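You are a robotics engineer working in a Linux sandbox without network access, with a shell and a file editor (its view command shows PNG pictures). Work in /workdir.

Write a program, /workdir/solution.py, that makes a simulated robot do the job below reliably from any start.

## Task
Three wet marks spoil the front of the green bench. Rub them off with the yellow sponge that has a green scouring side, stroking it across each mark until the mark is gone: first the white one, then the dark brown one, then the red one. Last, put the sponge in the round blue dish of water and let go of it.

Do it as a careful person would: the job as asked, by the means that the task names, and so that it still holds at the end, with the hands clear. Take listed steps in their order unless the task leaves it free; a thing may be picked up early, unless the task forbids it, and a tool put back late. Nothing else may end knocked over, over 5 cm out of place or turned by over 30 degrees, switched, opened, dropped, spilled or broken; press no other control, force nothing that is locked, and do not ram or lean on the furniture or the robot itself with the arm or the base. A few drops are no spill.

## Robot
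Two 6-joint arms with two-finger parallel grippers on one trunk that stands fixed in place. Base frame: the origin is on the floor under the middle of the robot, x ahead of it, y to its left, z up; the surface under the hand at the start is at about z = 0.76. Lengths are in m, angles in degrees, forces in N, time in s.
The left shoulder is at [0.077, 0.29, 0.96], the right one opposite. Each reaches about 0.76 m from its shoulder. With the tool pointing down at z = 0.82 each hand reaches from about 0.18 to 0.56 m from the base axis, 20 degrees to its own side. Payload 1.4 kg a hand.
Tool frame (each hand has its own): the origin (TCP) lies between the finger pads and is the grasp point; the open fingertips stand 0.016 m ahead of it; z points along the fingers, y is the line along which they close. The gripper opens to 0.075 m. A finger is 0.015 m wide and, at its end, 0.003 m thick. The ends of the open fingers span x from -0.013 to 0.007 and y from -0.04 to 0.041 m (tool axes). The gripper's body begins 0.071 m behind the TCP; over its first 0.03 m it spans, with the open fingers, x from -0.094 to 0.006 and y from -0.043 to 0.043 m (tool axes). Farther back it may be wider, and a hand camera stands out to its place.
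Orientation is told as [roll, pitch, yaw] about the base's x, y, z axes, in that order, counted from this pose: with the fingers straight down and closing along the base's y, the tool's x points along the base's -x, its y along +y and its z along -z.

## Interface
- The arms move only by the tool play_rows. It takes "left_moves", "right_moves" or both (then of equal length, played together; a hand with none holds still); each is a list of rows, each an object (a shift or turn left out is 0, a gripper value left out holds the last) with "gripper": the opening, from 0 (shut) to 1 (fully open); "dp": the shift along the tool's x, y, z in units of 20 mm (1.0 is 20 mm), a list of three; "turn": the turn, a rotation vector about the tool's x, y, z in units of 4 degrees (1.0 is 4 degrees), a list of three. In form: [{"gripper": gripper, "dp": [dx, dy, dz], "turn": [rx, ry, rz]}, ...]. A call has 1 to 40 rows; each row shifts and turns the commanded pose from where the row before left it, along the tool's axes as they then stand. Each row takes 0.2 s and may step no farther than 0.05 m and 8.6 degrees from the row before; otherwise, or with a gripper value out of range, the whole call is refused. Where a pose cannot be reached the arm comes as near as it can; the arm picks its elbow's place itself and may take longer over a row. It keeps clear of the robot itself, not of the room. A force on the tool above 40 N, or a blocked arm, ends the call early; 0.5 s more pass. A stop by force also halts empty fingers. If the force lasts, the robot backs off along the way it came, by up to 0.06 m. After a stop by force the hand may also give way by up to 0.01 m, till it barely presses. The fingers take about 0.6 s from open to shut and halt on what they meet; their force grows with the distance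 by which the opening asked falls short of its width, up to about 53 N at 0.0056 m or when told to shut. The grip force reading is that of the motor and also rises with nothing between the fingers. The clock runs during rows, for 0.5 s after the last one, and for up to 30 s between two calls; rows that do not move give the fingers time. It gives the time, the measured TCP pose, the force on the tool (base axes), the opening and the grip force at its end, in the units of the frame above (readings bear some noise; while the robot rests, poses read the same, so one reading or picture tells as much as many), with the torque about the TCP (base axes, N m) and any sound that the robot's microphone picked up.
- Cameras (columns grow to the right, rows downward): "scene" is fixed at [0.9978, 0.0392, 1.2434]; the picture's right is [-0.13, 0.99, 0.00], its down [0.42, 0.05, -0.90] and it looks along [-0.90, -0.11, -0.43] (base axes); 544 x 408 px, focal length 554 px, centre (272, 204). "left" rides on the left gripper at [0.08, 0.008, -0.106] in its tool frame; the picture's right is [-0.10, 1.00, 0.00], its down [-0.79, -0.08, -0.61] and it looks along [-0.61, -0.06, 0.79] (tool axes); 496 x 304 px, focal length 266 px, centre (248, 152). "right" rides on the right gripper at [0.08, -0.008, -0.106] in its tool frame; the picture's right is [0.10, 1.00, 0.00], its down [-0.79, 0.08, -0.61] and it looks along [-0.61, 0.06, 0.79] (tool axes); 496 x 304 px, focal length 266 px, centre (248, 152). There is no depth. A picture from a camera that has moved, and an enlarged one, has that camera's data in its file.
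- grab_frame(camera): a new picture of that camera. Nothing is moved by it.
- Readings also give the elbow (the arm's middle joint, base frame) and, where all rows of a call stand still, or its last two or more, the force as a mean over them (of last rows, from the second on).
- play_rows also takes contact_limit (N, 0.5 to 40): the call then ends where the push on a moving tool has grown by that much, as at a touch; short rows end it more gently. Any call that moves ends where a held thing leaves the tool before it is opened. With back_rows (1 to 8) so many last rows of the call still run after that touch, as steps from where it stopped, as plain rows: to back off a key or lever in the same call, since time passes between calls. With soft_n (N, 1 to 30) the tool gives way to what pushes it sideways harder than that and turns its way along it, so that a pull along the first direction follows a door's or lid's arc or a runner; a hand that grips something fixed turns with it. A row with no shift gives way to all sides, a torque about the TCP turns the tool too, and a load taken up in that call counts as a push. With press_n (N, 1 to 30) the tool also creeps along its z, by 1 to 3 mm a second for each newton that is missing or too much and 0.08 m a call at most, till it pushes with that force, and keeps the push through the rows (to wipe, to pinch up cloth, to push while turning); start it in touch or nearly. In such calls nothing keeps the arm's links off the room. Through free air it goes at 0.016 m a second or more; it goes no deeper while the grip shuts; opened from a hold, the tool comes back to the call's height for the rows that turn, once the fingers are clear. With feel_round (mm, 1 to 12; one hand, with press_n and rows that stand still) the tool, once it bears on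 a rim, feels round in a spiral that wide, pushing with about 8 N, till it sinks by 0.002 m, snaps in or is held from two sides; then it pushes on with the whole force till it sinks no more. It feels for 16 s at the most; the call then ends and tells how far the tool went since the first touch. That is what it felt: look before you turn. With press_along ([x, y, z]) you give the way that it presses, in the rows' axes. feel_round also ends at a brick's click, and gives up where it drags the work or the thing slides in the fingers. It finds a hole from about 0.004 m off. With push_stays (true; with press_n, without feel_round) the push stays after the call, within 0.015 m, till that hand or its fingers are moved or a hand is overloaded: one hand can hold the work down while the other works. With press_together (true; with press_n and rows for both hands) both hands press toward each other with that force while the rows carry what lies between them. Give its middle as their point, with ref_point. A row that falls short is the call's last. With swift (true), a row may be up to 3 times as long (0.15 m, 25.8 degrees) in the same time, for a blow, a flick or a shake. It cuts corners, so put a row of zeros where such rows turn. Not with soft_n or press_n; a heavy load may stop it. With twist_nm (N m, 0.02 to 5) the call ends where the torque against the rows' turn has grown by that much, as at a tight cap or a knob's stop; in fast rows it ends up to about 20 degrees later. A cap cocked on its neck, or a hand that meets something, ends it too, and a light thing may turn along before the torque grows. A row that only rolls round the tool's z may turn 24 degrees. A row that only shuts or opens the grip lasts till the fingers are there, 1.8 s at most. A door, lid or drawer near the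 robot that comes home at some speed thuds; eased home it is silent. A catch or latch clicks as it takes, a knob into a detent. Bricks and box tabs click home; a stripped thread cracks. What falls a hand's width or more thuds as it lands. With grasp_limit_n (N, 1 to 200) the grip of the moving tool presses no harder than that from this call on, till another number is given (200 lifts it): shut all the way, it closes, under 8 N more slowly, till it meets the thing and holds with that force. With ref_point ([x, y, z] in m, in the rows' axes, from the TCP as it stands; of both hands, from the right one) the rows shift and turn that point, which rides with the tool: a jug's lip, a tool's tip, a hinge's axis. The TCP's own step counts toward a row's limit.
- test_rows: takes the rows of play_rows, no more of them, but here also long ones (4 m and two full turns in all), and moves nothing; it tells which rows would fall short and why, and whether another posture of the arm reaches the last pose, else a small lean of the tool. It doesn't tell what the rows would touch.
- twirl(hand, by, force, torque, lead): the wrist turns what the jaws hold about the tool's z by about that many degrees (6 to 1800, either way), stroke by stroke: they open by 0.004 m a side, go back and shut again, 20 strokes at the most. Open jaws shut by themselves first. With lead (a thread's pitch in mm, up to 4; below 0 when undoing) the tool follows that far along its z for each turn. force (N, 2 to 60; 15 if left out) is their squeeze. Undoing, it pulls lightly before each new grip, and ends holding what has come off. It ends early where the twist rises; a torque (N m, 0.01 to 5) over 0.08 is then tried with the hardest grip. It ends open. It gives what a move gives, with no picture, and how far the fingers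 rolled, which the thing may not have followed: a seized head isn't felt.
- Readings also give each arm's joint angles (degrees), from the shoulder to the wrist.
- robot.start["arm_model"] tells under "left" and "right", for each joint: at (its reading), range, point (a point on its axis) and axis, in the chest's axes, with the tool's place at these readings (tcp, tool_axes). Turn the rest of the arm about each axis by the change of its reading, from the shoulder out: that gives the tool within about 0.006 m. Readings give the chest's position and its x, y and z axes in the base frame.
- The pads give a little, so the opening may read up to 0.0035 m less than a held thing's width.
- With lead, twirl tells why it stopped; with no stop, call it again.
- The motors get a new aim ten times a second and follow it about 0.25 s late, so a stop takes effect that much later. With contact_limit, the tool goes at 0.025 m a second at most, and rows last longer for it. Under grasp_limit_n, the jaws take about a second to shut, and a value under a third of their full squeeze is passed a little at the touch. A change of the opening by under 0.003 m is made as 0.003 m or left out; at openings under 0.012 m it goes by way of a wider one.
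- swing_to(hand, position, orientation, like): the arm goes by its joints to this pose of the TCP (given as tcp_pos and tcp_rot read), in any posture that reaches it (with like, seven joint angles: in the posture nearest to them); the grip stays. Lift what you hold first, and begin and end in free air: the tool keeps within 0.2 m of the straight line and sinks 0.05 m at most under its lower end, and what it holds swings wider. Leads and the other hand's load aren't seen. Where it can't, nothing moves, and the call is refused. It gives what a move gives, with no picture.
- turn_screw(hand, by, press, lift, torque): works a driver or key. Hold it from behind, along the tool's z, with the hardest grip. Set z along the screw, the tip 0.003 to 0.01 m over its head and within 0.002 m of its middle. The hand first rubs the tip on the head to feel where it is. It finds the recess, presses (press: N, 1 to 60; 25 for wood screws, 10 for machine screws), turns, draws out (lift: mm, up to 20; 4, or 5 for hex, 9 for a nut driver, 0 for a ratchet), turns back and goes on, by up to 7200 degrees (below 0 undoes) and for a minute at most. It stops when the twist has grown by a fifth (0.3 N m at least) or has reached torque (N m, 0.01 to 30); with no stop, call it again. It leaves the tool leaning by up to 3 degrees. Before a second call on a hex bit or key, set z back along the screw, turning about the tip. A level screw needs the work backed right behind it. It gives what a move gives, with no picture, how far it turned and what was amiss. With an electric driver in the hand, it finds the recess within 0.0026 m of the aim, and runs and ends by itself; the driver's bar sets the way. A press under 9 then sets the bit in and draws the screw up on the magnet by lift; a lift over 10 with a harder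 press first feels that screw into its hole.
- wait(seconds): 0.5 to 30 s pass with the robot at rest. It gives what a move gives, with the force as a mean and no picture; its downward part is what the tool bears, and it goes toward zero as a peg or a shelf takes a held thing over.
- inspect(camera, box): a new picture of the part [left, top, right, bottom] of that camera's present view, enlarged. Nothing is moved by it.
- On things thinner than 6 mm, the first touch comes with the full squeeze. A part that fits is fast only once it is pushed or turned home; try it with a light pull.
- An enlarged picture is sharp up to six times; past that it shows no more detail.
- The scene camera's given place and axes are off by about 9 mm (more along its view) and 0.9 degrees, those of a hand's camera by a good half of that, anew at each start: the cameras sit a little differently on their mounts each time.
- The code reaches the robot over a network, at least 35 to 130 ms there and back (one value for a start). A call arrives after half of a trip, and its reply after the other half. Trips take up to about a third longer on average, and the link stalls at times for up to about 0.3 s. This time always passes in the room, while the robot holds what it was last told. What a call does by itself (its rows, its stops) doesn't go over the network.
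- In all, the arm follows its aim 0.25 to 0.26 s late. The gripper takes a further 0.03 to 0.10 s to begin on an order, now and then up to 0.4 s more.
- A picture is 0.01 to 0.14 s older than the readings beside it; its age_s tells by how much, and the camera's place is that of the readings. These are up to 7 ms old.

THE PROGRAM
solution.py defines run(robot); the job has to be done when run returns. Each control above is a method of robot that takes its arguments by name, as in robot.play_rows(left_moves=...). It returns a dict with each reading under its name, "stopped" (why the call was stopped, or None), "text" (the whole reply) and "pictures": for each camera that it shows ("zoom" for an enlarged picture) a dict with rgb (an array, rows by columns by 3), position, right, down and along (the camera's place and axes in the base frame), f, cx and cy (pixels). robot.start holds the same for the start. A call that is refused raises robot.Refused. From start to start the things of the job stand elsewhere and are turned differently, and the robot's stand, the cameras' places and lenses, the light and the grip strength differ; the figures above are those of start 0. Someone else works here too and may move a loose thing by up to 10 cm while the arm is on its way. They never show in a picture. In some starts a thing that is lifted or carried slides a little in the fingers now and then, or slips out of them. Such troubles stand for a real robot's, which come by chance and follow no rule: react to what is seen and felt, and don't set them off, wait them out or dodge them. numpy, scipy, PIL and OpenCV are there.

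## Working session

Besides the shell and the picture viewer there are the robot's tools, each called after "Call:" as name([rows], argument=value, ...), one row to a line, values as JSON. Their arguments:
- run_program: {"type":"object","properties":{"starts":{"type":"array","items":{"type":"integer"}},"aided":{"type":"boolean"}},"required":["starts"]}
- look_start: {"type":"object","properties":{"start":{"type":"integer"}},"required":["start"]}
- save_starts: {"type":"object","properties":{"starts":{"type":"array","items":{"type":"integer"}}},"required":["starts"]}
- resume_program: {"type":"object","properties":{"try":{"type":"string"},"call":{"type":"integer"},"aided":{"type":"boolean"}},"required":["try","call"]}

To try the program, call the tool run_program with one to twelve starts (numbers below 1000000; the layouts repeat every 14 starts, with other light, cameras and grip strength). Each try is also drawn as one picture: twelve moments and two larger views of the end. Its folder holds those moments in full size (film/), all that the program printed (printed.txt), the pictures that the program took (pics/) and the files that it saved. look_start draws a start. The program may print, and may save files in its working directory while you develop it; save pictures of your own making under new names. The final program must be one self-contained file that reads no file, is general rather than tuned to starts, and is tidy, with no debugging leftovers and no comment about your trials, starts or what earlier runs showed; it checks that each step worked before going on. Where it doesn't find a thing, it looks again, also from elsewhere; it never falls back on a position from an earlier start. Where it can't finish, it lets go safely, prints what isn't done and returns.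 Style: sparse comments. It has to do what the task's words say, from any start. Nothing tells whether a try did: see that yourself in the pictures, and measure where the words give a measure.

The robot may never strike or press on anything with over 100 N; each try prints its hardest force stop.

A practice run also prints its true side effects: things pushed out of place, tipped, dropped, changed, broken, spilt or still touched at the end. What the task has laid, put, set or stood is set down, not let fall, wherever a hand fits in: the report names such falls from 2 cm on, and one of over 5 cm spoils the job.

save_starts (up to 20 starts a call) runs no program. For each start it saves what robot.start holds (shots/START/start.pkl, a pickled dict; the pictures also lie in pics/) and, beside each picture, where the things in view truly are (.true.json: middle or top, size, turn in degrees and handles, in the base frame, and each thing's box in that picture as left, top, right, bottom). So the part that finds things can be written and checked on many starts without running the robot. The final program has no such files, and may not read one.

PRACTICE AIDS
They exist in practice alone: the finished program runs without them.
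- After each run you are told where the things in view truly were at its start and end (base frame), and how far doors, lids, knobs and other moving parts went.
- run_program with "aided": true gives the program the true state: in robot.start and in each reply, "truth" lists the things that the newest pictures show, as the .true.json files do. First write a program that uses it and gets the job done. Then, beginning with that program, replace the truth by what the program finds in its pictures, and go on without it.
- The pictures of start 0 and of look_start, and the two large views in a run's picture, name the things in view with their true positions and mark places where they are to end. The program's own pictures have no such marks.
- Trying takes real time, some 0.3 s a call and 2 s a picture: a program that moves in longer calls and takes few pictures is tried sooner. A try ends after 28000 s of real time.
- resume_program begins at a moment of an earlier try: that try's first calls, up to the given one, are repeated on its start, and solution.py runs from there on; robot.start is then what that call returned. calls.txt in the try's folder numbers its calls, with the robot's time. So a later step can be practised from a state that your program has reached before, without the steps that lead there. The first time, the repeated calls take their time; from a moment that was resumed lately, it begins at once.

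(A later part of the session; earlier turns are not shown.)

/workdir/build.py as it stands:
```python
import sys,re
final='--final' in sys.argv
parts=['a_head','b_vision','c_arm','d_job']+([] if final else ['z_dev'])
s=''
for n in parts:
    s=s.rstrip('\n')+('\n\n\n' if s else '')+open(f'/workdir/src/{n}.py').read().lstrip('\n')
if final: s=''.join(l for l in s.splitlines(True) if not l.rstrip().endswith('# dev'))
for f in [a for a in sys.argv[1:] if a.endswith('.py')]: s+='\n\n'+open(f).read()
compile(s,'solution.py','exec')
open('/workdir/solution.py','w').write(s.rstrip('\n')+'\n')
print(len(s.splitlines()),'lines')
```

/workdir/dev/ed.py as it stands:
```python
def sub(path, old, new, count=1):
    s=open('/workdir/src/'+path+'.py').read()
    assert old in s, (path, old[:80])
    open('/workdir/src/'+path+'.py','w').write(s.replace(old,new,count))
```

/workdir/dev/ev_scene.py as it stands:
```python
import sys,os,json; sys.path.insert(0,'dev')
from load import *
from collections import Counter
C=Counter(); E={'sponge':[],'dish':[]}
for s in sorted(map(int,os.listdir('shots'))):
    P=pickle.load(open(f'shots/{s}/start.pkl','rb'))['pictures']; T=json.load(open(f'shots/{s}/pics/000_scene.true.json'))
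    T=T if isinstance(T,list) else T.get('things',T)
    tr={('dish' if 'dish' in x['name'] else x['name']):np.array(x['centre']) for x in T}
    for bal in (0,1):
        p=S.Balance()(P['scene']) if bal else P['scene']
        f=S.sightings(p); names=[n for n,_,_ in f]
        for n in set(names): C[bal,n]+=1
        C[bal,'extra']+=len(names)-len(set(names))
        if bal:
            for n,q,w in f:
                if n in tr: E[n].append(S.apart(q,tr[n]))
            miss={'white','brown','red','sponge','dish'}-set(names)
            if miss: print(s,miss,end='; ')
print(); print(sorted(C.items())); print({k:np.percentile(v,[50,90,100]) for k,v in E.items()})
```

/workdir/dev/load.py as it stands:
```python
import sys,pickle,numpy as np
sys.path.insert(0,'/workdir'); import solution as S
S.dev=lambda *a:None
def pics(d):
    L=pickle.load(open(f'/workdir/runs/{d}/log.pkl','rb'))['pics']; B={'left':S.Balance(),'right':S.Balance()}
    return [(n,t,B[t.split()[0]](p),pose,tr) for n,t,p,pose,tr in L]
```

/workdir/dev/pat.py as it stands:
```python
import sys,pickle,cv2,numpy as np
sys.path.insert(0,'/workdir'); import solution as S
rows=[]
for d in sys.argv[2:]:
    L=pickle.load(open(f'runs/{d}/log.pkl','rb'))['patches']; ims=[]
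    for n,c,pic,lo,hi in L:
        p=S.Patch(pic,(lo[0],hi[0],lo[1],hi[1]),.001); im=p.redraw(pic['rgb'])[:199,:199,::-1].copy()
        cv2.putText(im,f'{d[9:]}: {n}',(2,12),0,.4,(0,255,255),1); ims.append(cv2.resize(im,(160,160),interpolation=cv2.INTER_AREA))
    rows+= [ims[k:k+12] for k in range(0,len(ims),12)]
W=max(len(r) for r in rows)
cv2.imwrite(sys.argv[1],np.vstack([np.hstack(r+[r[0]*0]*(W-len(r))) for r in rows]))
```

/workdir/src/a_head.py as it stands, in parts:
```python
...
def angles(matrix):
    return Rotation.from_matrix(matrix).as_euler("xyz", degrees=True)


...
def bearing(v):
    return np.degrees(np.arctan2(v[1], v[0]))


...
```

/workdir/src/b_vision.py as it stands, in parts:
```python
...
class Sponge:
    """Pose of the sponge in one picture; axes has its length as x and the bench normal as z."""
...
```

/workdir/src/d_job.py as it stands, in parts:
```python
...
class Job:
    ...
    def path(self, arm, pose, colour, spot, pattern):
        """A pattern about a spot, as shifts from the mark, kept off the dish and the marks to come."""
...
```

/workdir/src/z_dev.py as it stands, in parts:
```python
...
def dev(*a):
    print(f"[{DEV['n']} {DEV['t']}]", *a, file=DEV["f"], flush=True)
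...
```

```bash
cd /workdir && python - <<'E'
import sys; sys.path.insert(0,'/workdir/dev')
from ed import sub
sub('b_vision','(b - g > 0.035 - 0.5 * (b - r - 0.2).clip(0, 0.15))','(3 * b - 2 * g - r > 0.27)')
sub('d_job','''        if close:
            fit = Sponge(pic, colours, mask, lie, (centre, 0), known_axes=axes)
        else:
            fit = Sponge(pic, colours, mask, lie, (centre, bearing(axes[:, 0])))
        dev("refit", fit.centre, angles(fit.axes), round(fit.match, 2), round(fit.seen, 2), round(fit.cost, 2), fit.sound)  # dev
        if not fit.sound or fit.match < (0.4 if close else 0.7):
''','''        fit = None if close else Sponge(pic, colours, mask, lie, (centre, bearing(axes[:, 0])))
        if close or not fit.sound:
            fit = Sponge(pic, colours, mask, lie, (centre, 0), known_axes=axes)
        dev("refit", fit.centre, angles(fit.axes), round(fit.match, 2), round(fit.seen, 2), round(fit.cost, 2), fit.sound)  # dev
        if not fit.sound or fit.match < (0.4 if close else 0.65):
''')
E
python build.py; python dev/ev_scene.py | tail -2; grep -c "dish shifted" runs/02[04]*/log.txt; python dev/pat.py /tmp/a.png 024_start26 024_start31 024_start36 024_start38 024_start41; for s in 26 31 36 38 41; do echo == $s; grep -E "TROUBLE|STOP|share|left behind|in dish|release|END|DISH" runs/024_start$s/log.txt | grep -v refused | cut -c1-210 | uniq | head -24; done
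```

```text
1366 lines
[((0, 'brown'), 64), ((0, 'dish'), 80), ((0, 'extra'), 2), ((0, 'red'), 67), ((0, 'sponge'), 80), ((0, 'white'), 78), ((1, 'brown'), 66), ((1, 'dish'), 80), ((1, 'extra'), 3), ((1, 'red'), 68), ((1, 'sponge'), 79), ((1, 'white'), 80)]
{'sponge': array([0.0212, 0.0447, 0.0846]), 'dish': array([0.0222, 0.0487, 0.1693])}
runs/020_start2/log.txt:0
runs/020_start20/log.txt:0
runs/020_start21/log.txt:0
runs/020_start23/log.txt:0
runs/020_start25/log.txt:0
runs/020_start26/log.txt:0
runs/024_start26/log.txt:0
runs/024_start31/log.txt:0
runs/024_start32/log.txt:0
runs/024_start36/log.txt:0
runs/024_start38/log.txt:0
runs/024_start41/log.txt:0
== 26
[14 15.1] share [('sponge', 'left', 0.0, 14.03), ('white', 'left', 0.0, 13.32), ('brown', 'left', 0.88, 11.93), ('red', 'left', 0.0, 0.0), ('dish', 'right', 0.0, 12.62)]
[29 29.4] STOP left stopped in row 2 (left hand): the held thing left the tool; the commanded pose is now the measured one [] [  0.542    0.2425   0.7725   3.4609 -35.298   28.8612] [  0.5444   0.2418   0.7782 
[33 32.0] share [('white', 'left', 0.0, 13.32), ('brown', 'left', 0.88, 11.93), ('red', 'left', 0.0, 0.0), ('dish', 'right', 0.0, 12.62)]
[115 128.7] share [('brown', 'left', 0.88, 11.93), ('red', 'left', 0.0, 0.0), ('dish', 'right', 0.0, 12.62)]
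[180 206.9] share [('red', 'left', 0.0, 0.0), ('dish', 'right', 0.0, 12.62)]
[244 281.6] share [('dish', 'right', 0.0, 12.45)]
[258 297.1] release left [  0.4908   0.0104   0.7821   3.3    -37.       0.9   ] err [ 0.0012 -0.0008 -0.0055] 0.0291 11.2 sponge [0.487, 0.003, 0.778] zs [0.768 0.767 0.766 0.766] rel [-0.0039 -0.0073 -0.0041]
[263 301.9] left behind 0.31297258
[269 311.3] share [('sponge', 'right', 0.0, 0.18), ('dish', 'right', 0.0, 12.45)]
[280 321.3] STOP right stopped in row 2 (right hand): the held thing left the tool; the commanded pose is now the measured one [] [  0.4843   0.0033   0.783   -1.0447 -16.265    3.9799] [  0.487    0.0023   0.7
[311 348.0] release right [  0.509   -0.1932   0.7902  -0.9    -18.1     12.7   ] err [ 0.0025 -0.0011 -0.0053] 0.0298 11.6 sponge [0.51, -0.192, 0.783] zs [0.774 0.772 0.769 0.77 ] rel [ 0.0012  0.001  -0.0072
[316 353.0] left behind 0.14338638
[322 358.7] in dish 0.3642331211780856 None
[323 362.0] END [] 0 950
== 31
[14 16.4] share [('sponge', 'left', 0.0, 15.6), ('white', 'left', 0.0, 0.7), ('brown', 'left', 0.0, 0.0), ('red', 'left', 0.0, 0.0), ('dish', 'left', 0.0, 0.0)]
[29 30.9] share [('white', 'left', 0.0, 0.7), ('brown', 'left', 0.0, 0.0), ('red', 'left', 0.0, 0.0), ('dish', 'left', 0.0, 0.0)]
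[123 145.4] TROUBLE the sponge is not to be seen in the hand
[126 150.8] share [('white', 'left', 0.0, 0.7), ('brown', 'left', 0.0, 0.0), ('red', 'left', 0.0, 0.0), ('dish', 'left', 0.0, 0.0)]
[171 208.1] share [('brown', 'left', 0.0, 0.0), ('red', 'left', 0.0, 0.0), ('dish', 'left', 0.0, 0.0)]
[217 264.9] share [('red', 'left', 0.0, 0.0), ('dish', 'left', 0.0, 0.0)]
[292 353.9] share [('dish', 'left', 0.0, 0.0)]
[314 378.0] release left [  0.4053  -0.204    0.7969  -1.4    -42.6    -55.7   ] err [ 0.0069 -0.0049 -0.003 ] 0.0309 10.3 sponge [0.41, -0.205, 0.782] zs [0.77  0.77  0.769 0.77 ] rel [ 0.0035  0.0033 -0.0149]
[319 383.4] left behind -0.011840609
[340 395.1] END ['dish'] 20 1098
== 36
[14 14.2] share [('sponge', 'left', 0.0, 14.73), ('white', 'left', 0.0, 1.05), ('brown', 'right', 0.53, 12.8), ('red', 'right', 0.0, 0.0), ('dish', 'right', 0.0, 15.6)]
[30 28.4] STOP left stopped in row 2 (left hand): the held thing left the tool; the commanded pose is now the measured one [] [  0.5557   0.1666   0.7874  -2.3599 -41.8545 -11.3779] [  0.56     0.1642   0.7934 
[34 31.7] share [('white', 'left', 0.0, 1.05), ('brown', 'right', 0.53, 12.8), ('red', 'right', 0.0, 0.0), ('dish', 'right', 0.0, 15.6)]
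[135 154.5] share [('brown', 'right', 0.53, 12.62), ('red', 'right', 0.0, 0.0), ('dish', 'right', 0.0, 15.6)]
[149 177.3] release left [  0.4854  -0.1201   0.7979  -3.2    -43.4    -30.3   ] err [ 0.0021 -0.0035 -0.0033] 0.0309 10.9 sponge [0.493, -0.113, 0.778] zs [0.768 0.766 0.765 0.766] rel [ 0.003   0.01   -0.0199
[154 182.5] left behind 0.2348408
[160 192.5] share [('sponge', 'right', 0.0, 0.0), ('brown', 'right', 0.53, 12.62), ('red', 'right', 0.0, 0.0), ('dish', 'right', 0.0, 15.6)]
[175 206.8] STOP right stopped in row 2 (right hand): the held thing left the tool; the commanded pose is now the measured one [] [  0.4947  -0.1032   0.7851  -0.3053 -35.6139 -25.2576] [  0.4972  -0.1049   0.7
[252 295.0] share [('red', 'right', 0.0, 0.0), ('dish', 'right', 0.0, 15.6)]
[322 376.7] share [('dish', 'right', 0.0, 15.6)]
[350 408.6] DISH MOVED [0.501, -0.302, 0.787] [0.506, -0.302, 0.787]
[356 412.7] release right [  0.5109  -0.297    0.7944  -0.5    -38.5     -1.5   ] err [ 0.0063 -0.001   0.0003] 0.0309 10.2 sponge [0.511, -0.297, 0.782] zs [0.773 0.769 0.769 0.772] rel [ 0.0001  0.     -0.012
[361 417.8] left behind 0.10430327
[369 426.7] in dish 0.45294229489495197 None
[370 435.5] END [] 0 1155
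== 38
[14 14.1] share [('sponge', 'left', 0.0, 15.6), ('white', 'left', 0.0, 1.23), ('brown', 'right', 0.53, 12.28), ('red', 'right', 0.0, 0.0), ('dish', 'right', 0.0, 14.38)]
[33 30.4] share [('white', 'left', 0.0, 1.23), ('brown', 'right', 0.53, 12.28), ('red', 'right', 0.0, 0.0), ('dish', 'right', 0.0, 14.38)]
[155 163.7] share [('brown', 'right', 0.53, 12.8), ('red', 'right', 0.0, 0.0), ('dish', 'right', 0.0, 14.55)]
[169 183.1] release left [  0.4809  -0.0897   0.7863  -3.     -39.      -8.    ] err [ 0.0029  0.0003 -0.0058] 0.031 10.0 sponge [0.477, -0.096, 0.779] zs [0.768 0.79  0.768 0.77 ] rel [-0.003  -0.0068 -0.0073]
[174 187.9] left behind 0.10221742
[180 197.3] share [('sponge', 'right', 0.0, 0.0), ('brown', 'right', 0.53, 12.8), ('red', 'right', 0.0, 0.0), ('dish', 'right', 0.0, 14.55)]
[245 264.9] share [('red', 'right', 0.0, 0.0), ('dish', 'right', 0.0, 14.55)]
[313 339.3] share [('dish', 'right', 0.0, 14.55)]
[332 358.1] DISH MOVED [0.472, -0.302, 0.787] [0.476, -0.302, 0.787]
[337 361.0] release right [  0.474   -0.2931   0.8034  -4.     -49.8      0.4   ] err [0.0076 0.0019 0.0051] 0.0319 9.1 sponge [0.477, -0.294, 0.783] zs [0.771 0.776 0.794 0.77 ] rel [ 0.003  -0.0009 -0.0204] d
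[342 365.7] left behind 0.1835945
[348 371.0] in dish 0.3028387368674554 None
[349 374.9] END [] 0 1027
== 41
[14 15.3] share [('sponge', 'left', 0.0, 11.93), ('white', 'left', 0.0, 0.0), ('brown', 'left', 0.0, 0.0), ('red', 'left', 0.0, 0.0), ('dish', 'left', 0.0, 0.0)]
[28 28.0] STOP left stopped in row 1 (left hand): the held thing left the tool; the commanded pose is now the measured one [] [  0.4636   0.1997   0.7756   2.4134 -25.6424  14.6144] [  0.4651   0.1981   0.7806 
[32 30.7] share [('white', 'left', 0.0, 0.0), ('brown', 'left', 0.0, 0.0), ('red', 'left', 0.0, 0.0), ('dish', 'left', 0.0, 0.0)]
[46 43.1] TROUBLE the sponge is not to be seen in the hand
[49 48.2] share [('white', 'left', 0.0, 0.0), ('brown', 'left', 0.0, 0.0), ('red', 'left', 0.0, 0.0), ('dish', 'left', 0.0, 0.0)]
[63 60.5] TROUBLE the sponge is not to be seen in the hand
[66 65.7] share [('white', 'left', 0.0, 0.0), ('brown', 'left', 0.0, 0.0), ('red', 'left', 0.0, 0.0), ('dish', 'left', 0.0, 0.0)]
[80 77.9] TROUBLE the sponge is not to be seen in the hand
[83 83.0] share [('white', 'left', 0.0, 0.0), ('brown', 'left', 0.0, 0.0), ('red', 'left', 0.0, 0.0), ('dish', 'left', 0.0, 0.0)]
[165 186.3] share [('brown', 'left', 0.0, 0.0), ('red', 'left', 0.0, 0.0), ('dish', 'left', 0.0, 0.0)]
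[211 246.3] share [('red', 'left', 0.0, 0.0), ('dish', 'left', 0.0, 0.0)]
[277 324.5] share [('dish', 'left', 0.0, 0.0)]
[304 353.1] release left [  0.3772  -0.1488   0.7922   2.4    -28.1    -55.4   ] err [ 0.0007  0.0011 -0.0054] 0.0307 10.7 sponge [0.373, -0.158, 0.783] zs [0.773 0.772 0.77  0.785] rel [ 0.0052 -0.0087 -0.0092
[309 358.0] left behind 0.23710835
[328 366.9] END ['dish'] 20 1016
```

View /tmp/a.png

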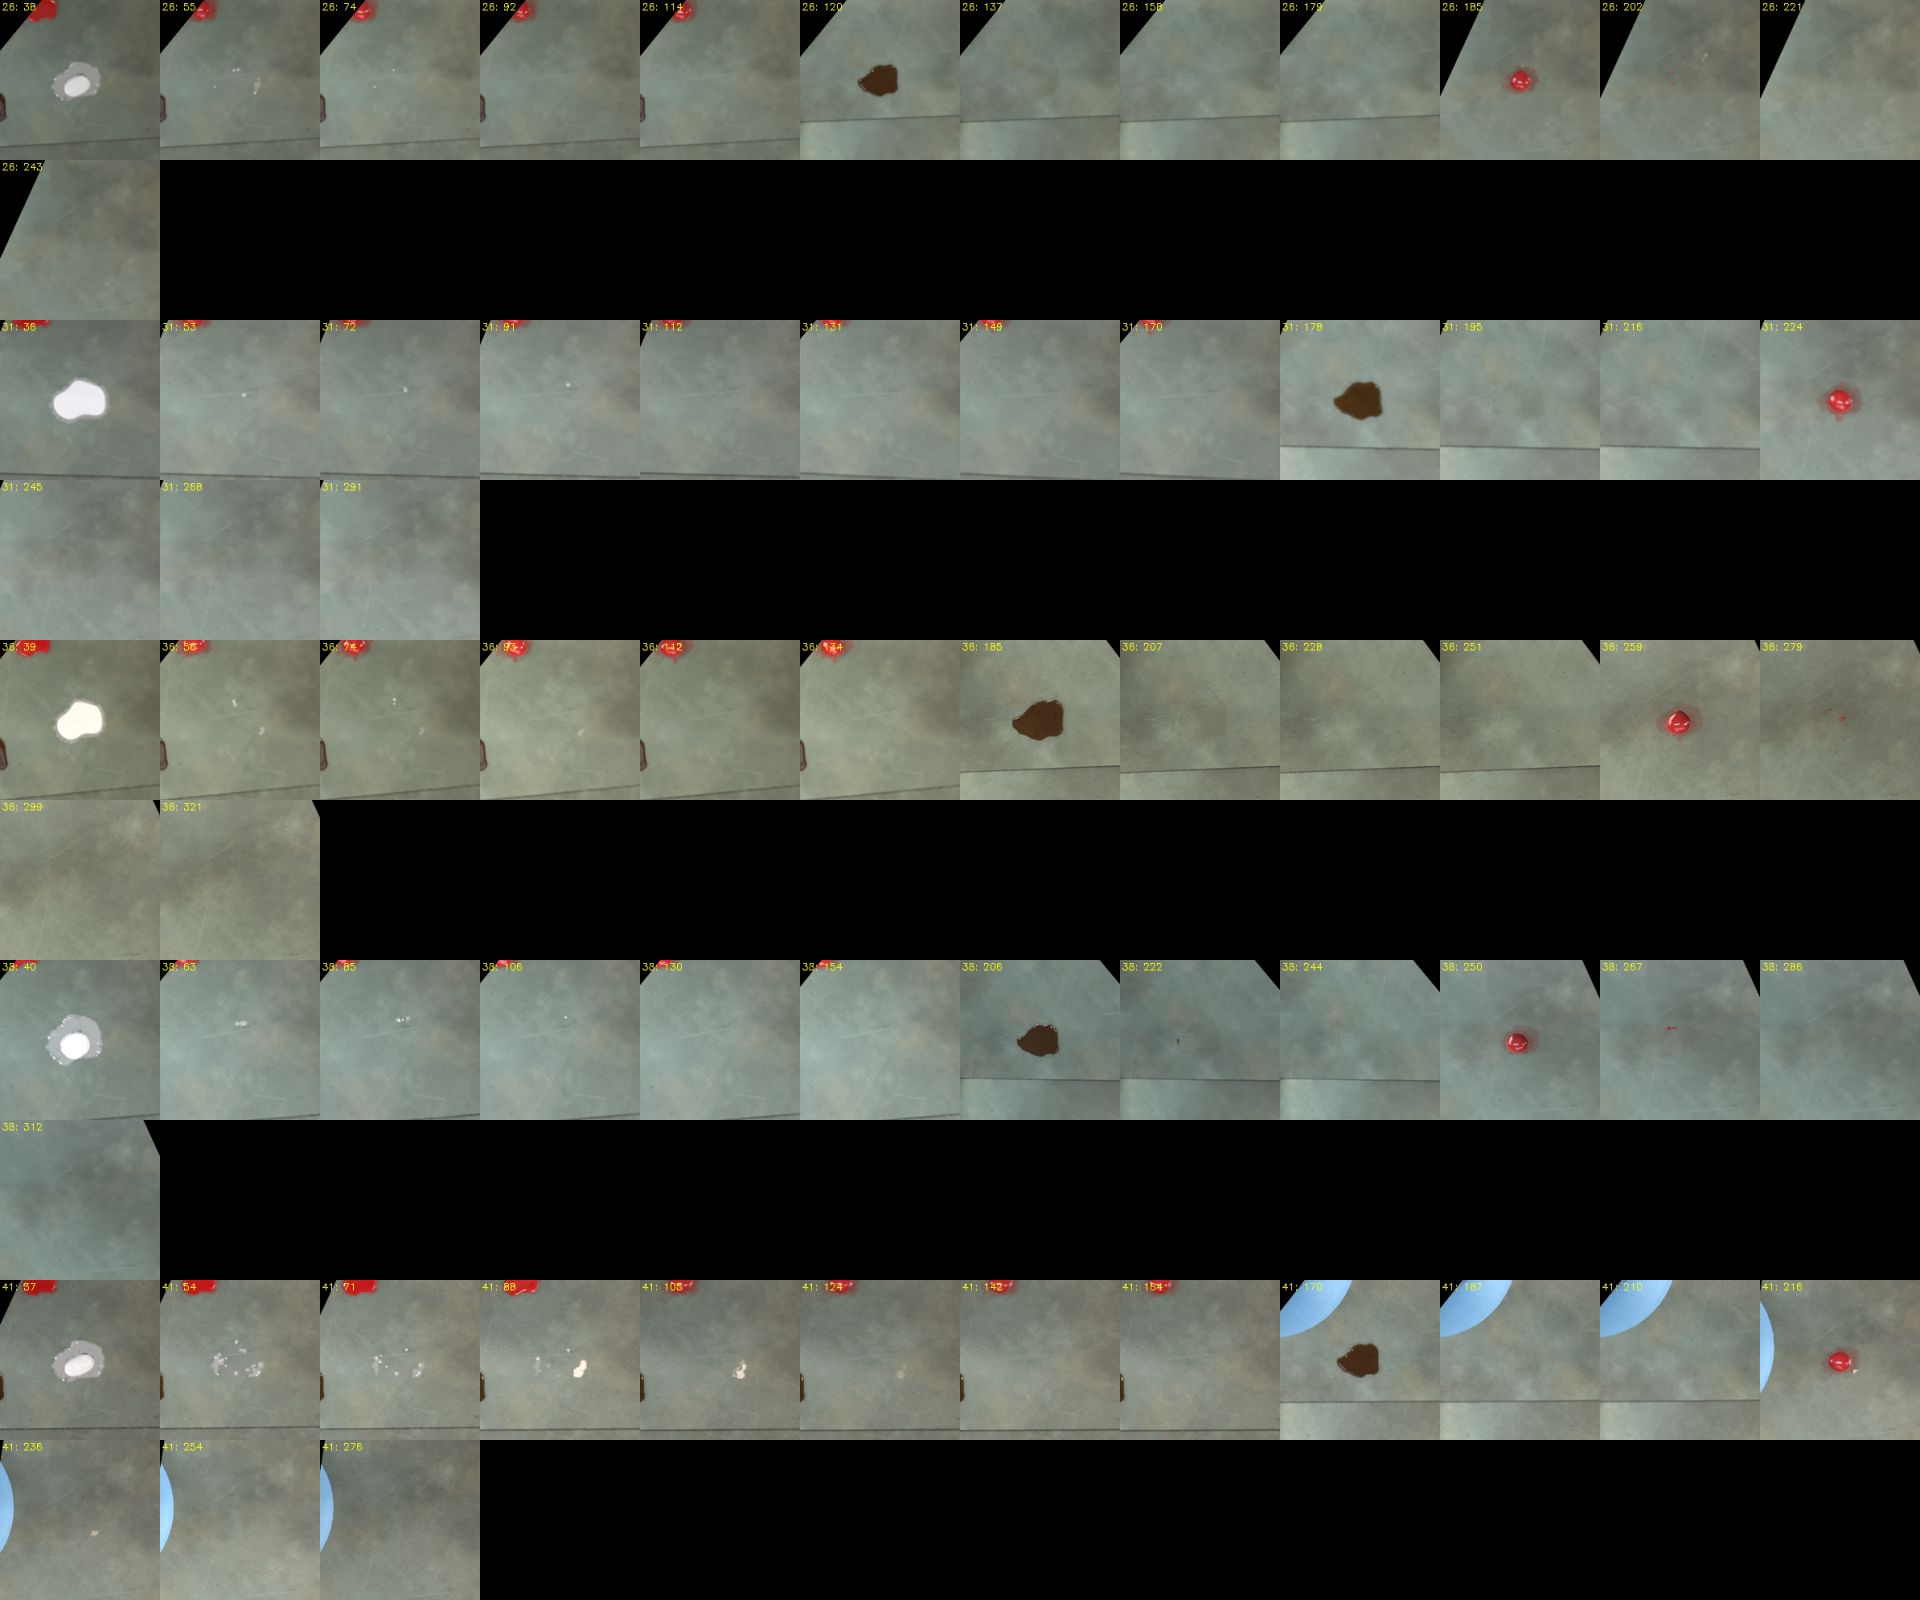

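```bash
cd /workdir && ls && wc -l src/*.py && cat build.py && cat src/a_head.py
```

```text
build.py
dev
pics
runs
shots
solution.py
src
start0
  147 src/a_head.py
  409 src/b_vision.py
  179 src/c_arm.py
  585 src/d_job.py
   46 src/z_dev.py
 1366 total
import sys,re
final='--final' in sys.argv
parts=['a_head','b_vision','c_arm','d_job']+([] if final else ['z_dev'])
s=''
for n in parts:
    s=s.rstrip('\n')+('\n\n\n' if s else '')+open(f'/workdir/src/{n}.py').read().lstrip('\n')
if final: s=''.join(l for l in s.splitlines(True) if not l.rstrip().endswith('# dev'))
for f in [a for a in sys.argv[1:] if a.endswith('.py')]: s+='\n\n'+open(f).read()
compile(s,'solution.py','exec')
open('/workdir/solution.py','w').write(s.rstrip('\n')+'\n')
print(len(s.splitlines()),'lines')
"""Rub three wet marks off the bench with the sponge, then leave the sponge in the dish.

One hand holds the sponge, leaning outward for reach. The other hand's camera watches
from a fixed place, so sponge and target are compared in the same view.
"""
from contextlib import suppress
from itertools import product

import cv2
import numpy as np
from scipy.optimize import least_squares
from scipy.spatial.transform import Rotation

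BENCH_Z = 0.76
AREA = (0.18, 0.80, -0.52, 0.52)
BENCH_RGB = np.array([133.0, 139.0, 127.0])
ORDER = ("white", "brown", "red")
SPONGE = (0.0945, 0.0622, 0.031)
SCOURER = 0.0064
DISH_RIM, DISH_FOOT, DISH_HEIGHT = 0.087, 0.070, 0.054
EYE = np.array([0.08, 0.0, -0.106])
FINGERTIPS = np.array([[0.005, -0.04, 0.016], [0.005, 0.04, 0.016]])
GRIP_Z = BENCH_Z + 0.0225
SQUEEZE = 0.4
PRESS = 0.017
TILTS = (20, 30, 40)

# Balls (x, y, z, radius in the tool frame) round the parts of the hand that hang low
HAND = np.array([[0.087, 0, -0.115, 0.018], [0.04, 0, -0.1, 0.01], [-0.015, 0, -0.075, 0.025]])
# Camera place and the points it looks at, for the left hand; mirrored for the right
SURVEY = (((0.2, 0.22, 1.12), ((0.42, 0.17, BENCH_Z), (0.55, 0.03, BENCH_Z))),
          ((0.33, 0.2, 1.15), ((0.5, 0.3, BENCH_Z), (0.65, 0.12, BENCH_Z), (0.42, 0.0, BENCH_Z))),
          ((0.2, 0.38, 1.1), ((0.35, 0.3, BENCH_Z), (0.6, 0.35, BENCH_Z), (0.5, 0.05, BENCH_Z))))
# Places of the watching camera: back from, aside of and above what it watches
WATCH_FROM = ((0.16, 0.27, 0.35), (0.08, 0.3, 0.33), (0.0, 0.31, 0.33), (0.26, 0.25, 0.3))
# Stages of the grasp: ahead of and above the sponge's middle
APPROACH = ((-0.1, 0.09), (-0.08, 0.05), (-0.073, 0.014), (-0.04, 0.01), (0.0, 0.007))
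# Paths of the sponge, ahead and left of a spot. Its wide end comes down on the spot, since
# the pinched middle would push drops aside.
TO_AND_FRO = ((0.02, 0), (-0.03, 0), (0.028, 0), (-0.03, 0), (0.02, 0))
ALL_OVER = ((0.02, 0), (-0.028, 0), (-0.028, 0.02), (0.028, 0.02), (0.028, -0.02), (-0.028, -0.02),
            (-0.028, 0), (0.02, 0))
# First guess at how far the command must lead the hand in strokes ahead, left, back and right
LEADS = np.array([[-0.004, 0, 0.005, 0, 2, 0], [-0.014, 0.015, 0, 3, 5, 0],
                  [-0.028, 0, -0.003, 0, 7, 0], [-0.014, -0.015, 0, -3, 5, 0]])
TOOL_DOWN = np.diag([-1.0, 1.0, -1.0])


class Trouble(Exception):
    """A step went wrong and may be tried again."""


# ---------------------------------------------------------------- geometry

def turn(roll=0.0, pitch=0.0, yaw=0.0):
    return Rotation.from_euler("xyz", [roll, pitch, yaw], degrees=True).as_matrix()


def angles(matrix):
    return Rotation.from_matrix(matrix).as_euler("xyz", degrees=True)


def stance(place, z, heading, tilt):
    """A tool pose as [x, y, z, roll, pitch, yaw], leaning outward by tilt."""
    return np.array([place[0], place[1], z, 0.0, -tilt, heading])


def tool_axes(pose):
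    return turn(*pose[3:]) @ TOOL_DOWN


def shifted(pose, ahead=0.0, left=0.0, up=0.0):
    return pose + np.r_[turn(yaw=pose[5]) @ [ahead, left, up], 0, 0, 0]


def bearing(v):
    return np.degrees(np.arctan2(v[1], v[0]))


def wrap(angle, period=360):
    return (angle + period / 2) % period - period / 2


def apart(a, b):
    return np.linalg.norm(np.asarray(a)[..., :2] - np.asarray(b)[..., :2], axis=-1)


def at_height(p, z):
    return np.array([p[0], p[1], z])


def project(pic, points):
    d = np.asarray(points, float) - pic["position"]
    depth = np.maximum(d @ pic["along"], 1e-3)
    return np.stack([pic["cx"] + pic["f"] * (d @ pic["right"]) / depth,
                     pic["cy"] + pic["f"] * (d @ pic["down"]) / depth], -1)


def ray(pic, uv):
    return pic["along"] + ((uv[0] - pic["cx"]) * pic["right"]
                           + (uv[1] - pic["cy"]) * pic["down"]) / pic["f"]


def on_level(origin, direction, z):
    return origin + direction * (z - origin[2]) / min(direction[2], -1e-3)


def in_area(p):
    return AREA[0] < p[0] < AREA[1] and AREA[2] < p[1] < AREA[3]


def overlap(a, b):
    return (a & b).sum() / max(1, (a | b).sum())


def rounded_slab(low, high, low_edge, high_edge, corner=0.0078):
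    points = []
    for z, edge, inward in ((low, low_edge, 1), (high, high_edge, -1)):
        for b in np.radians([0, 45, 90]):
            radius = corner - edge * (1 - np.sin(b))
            for k, (sx, sy) in enumerate(((1, 1), (-1, 1), (-1, -1), (1, -1))):
                for a in np.radians([0, 30, 60, 90]) + k * np.pi / 2:
                    points.append([sx * (SPONGE[0] / 2 - corner) + radius * np.cos(a),
                                   sy * (SPONGE[1] / 2 - corner) + radius * np.sin(a),
                                   z + inward * edge * (1 - np.cos(b))])
    return np.array(points)


def pinched(slab):
    """The two convex halves of a slab that is squeezed in its middle."""
    end = slab[slab[:, 0] > 0]
    half = np.r_[end, end * [0.55, 0.9, 1], end * [0, 0.5, 1]]
    return half, half * [-1, 1, 1]


def circle(radius, z=0.0, n=48):
    a = np.linspace(0, 2 * np.pi, n, endpoint=False)
    return np.c_[radius * np.cos(a), radius * np.sin(a), np.full(n, z)]


SEAM = SPONGE[2] / 2 - SCOURER
WHOLE = rounded_slab(-SPONGE[2] / 2, SPONGE[2] / 2, 0.0035, 0.001)
GREEN_PART = rounded_slab(SEAM, SPONGE[2] / 2, 0.0001, 0.001)
YELLOW_PART = rounded_slab(-SPONGE[2] / 2, SEAM, 0.0035, 0.0001)
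DISH = np.r_[circle(DISH_RIM), circle(DISH_FOOT, -DISH_HEIGHT)]
```

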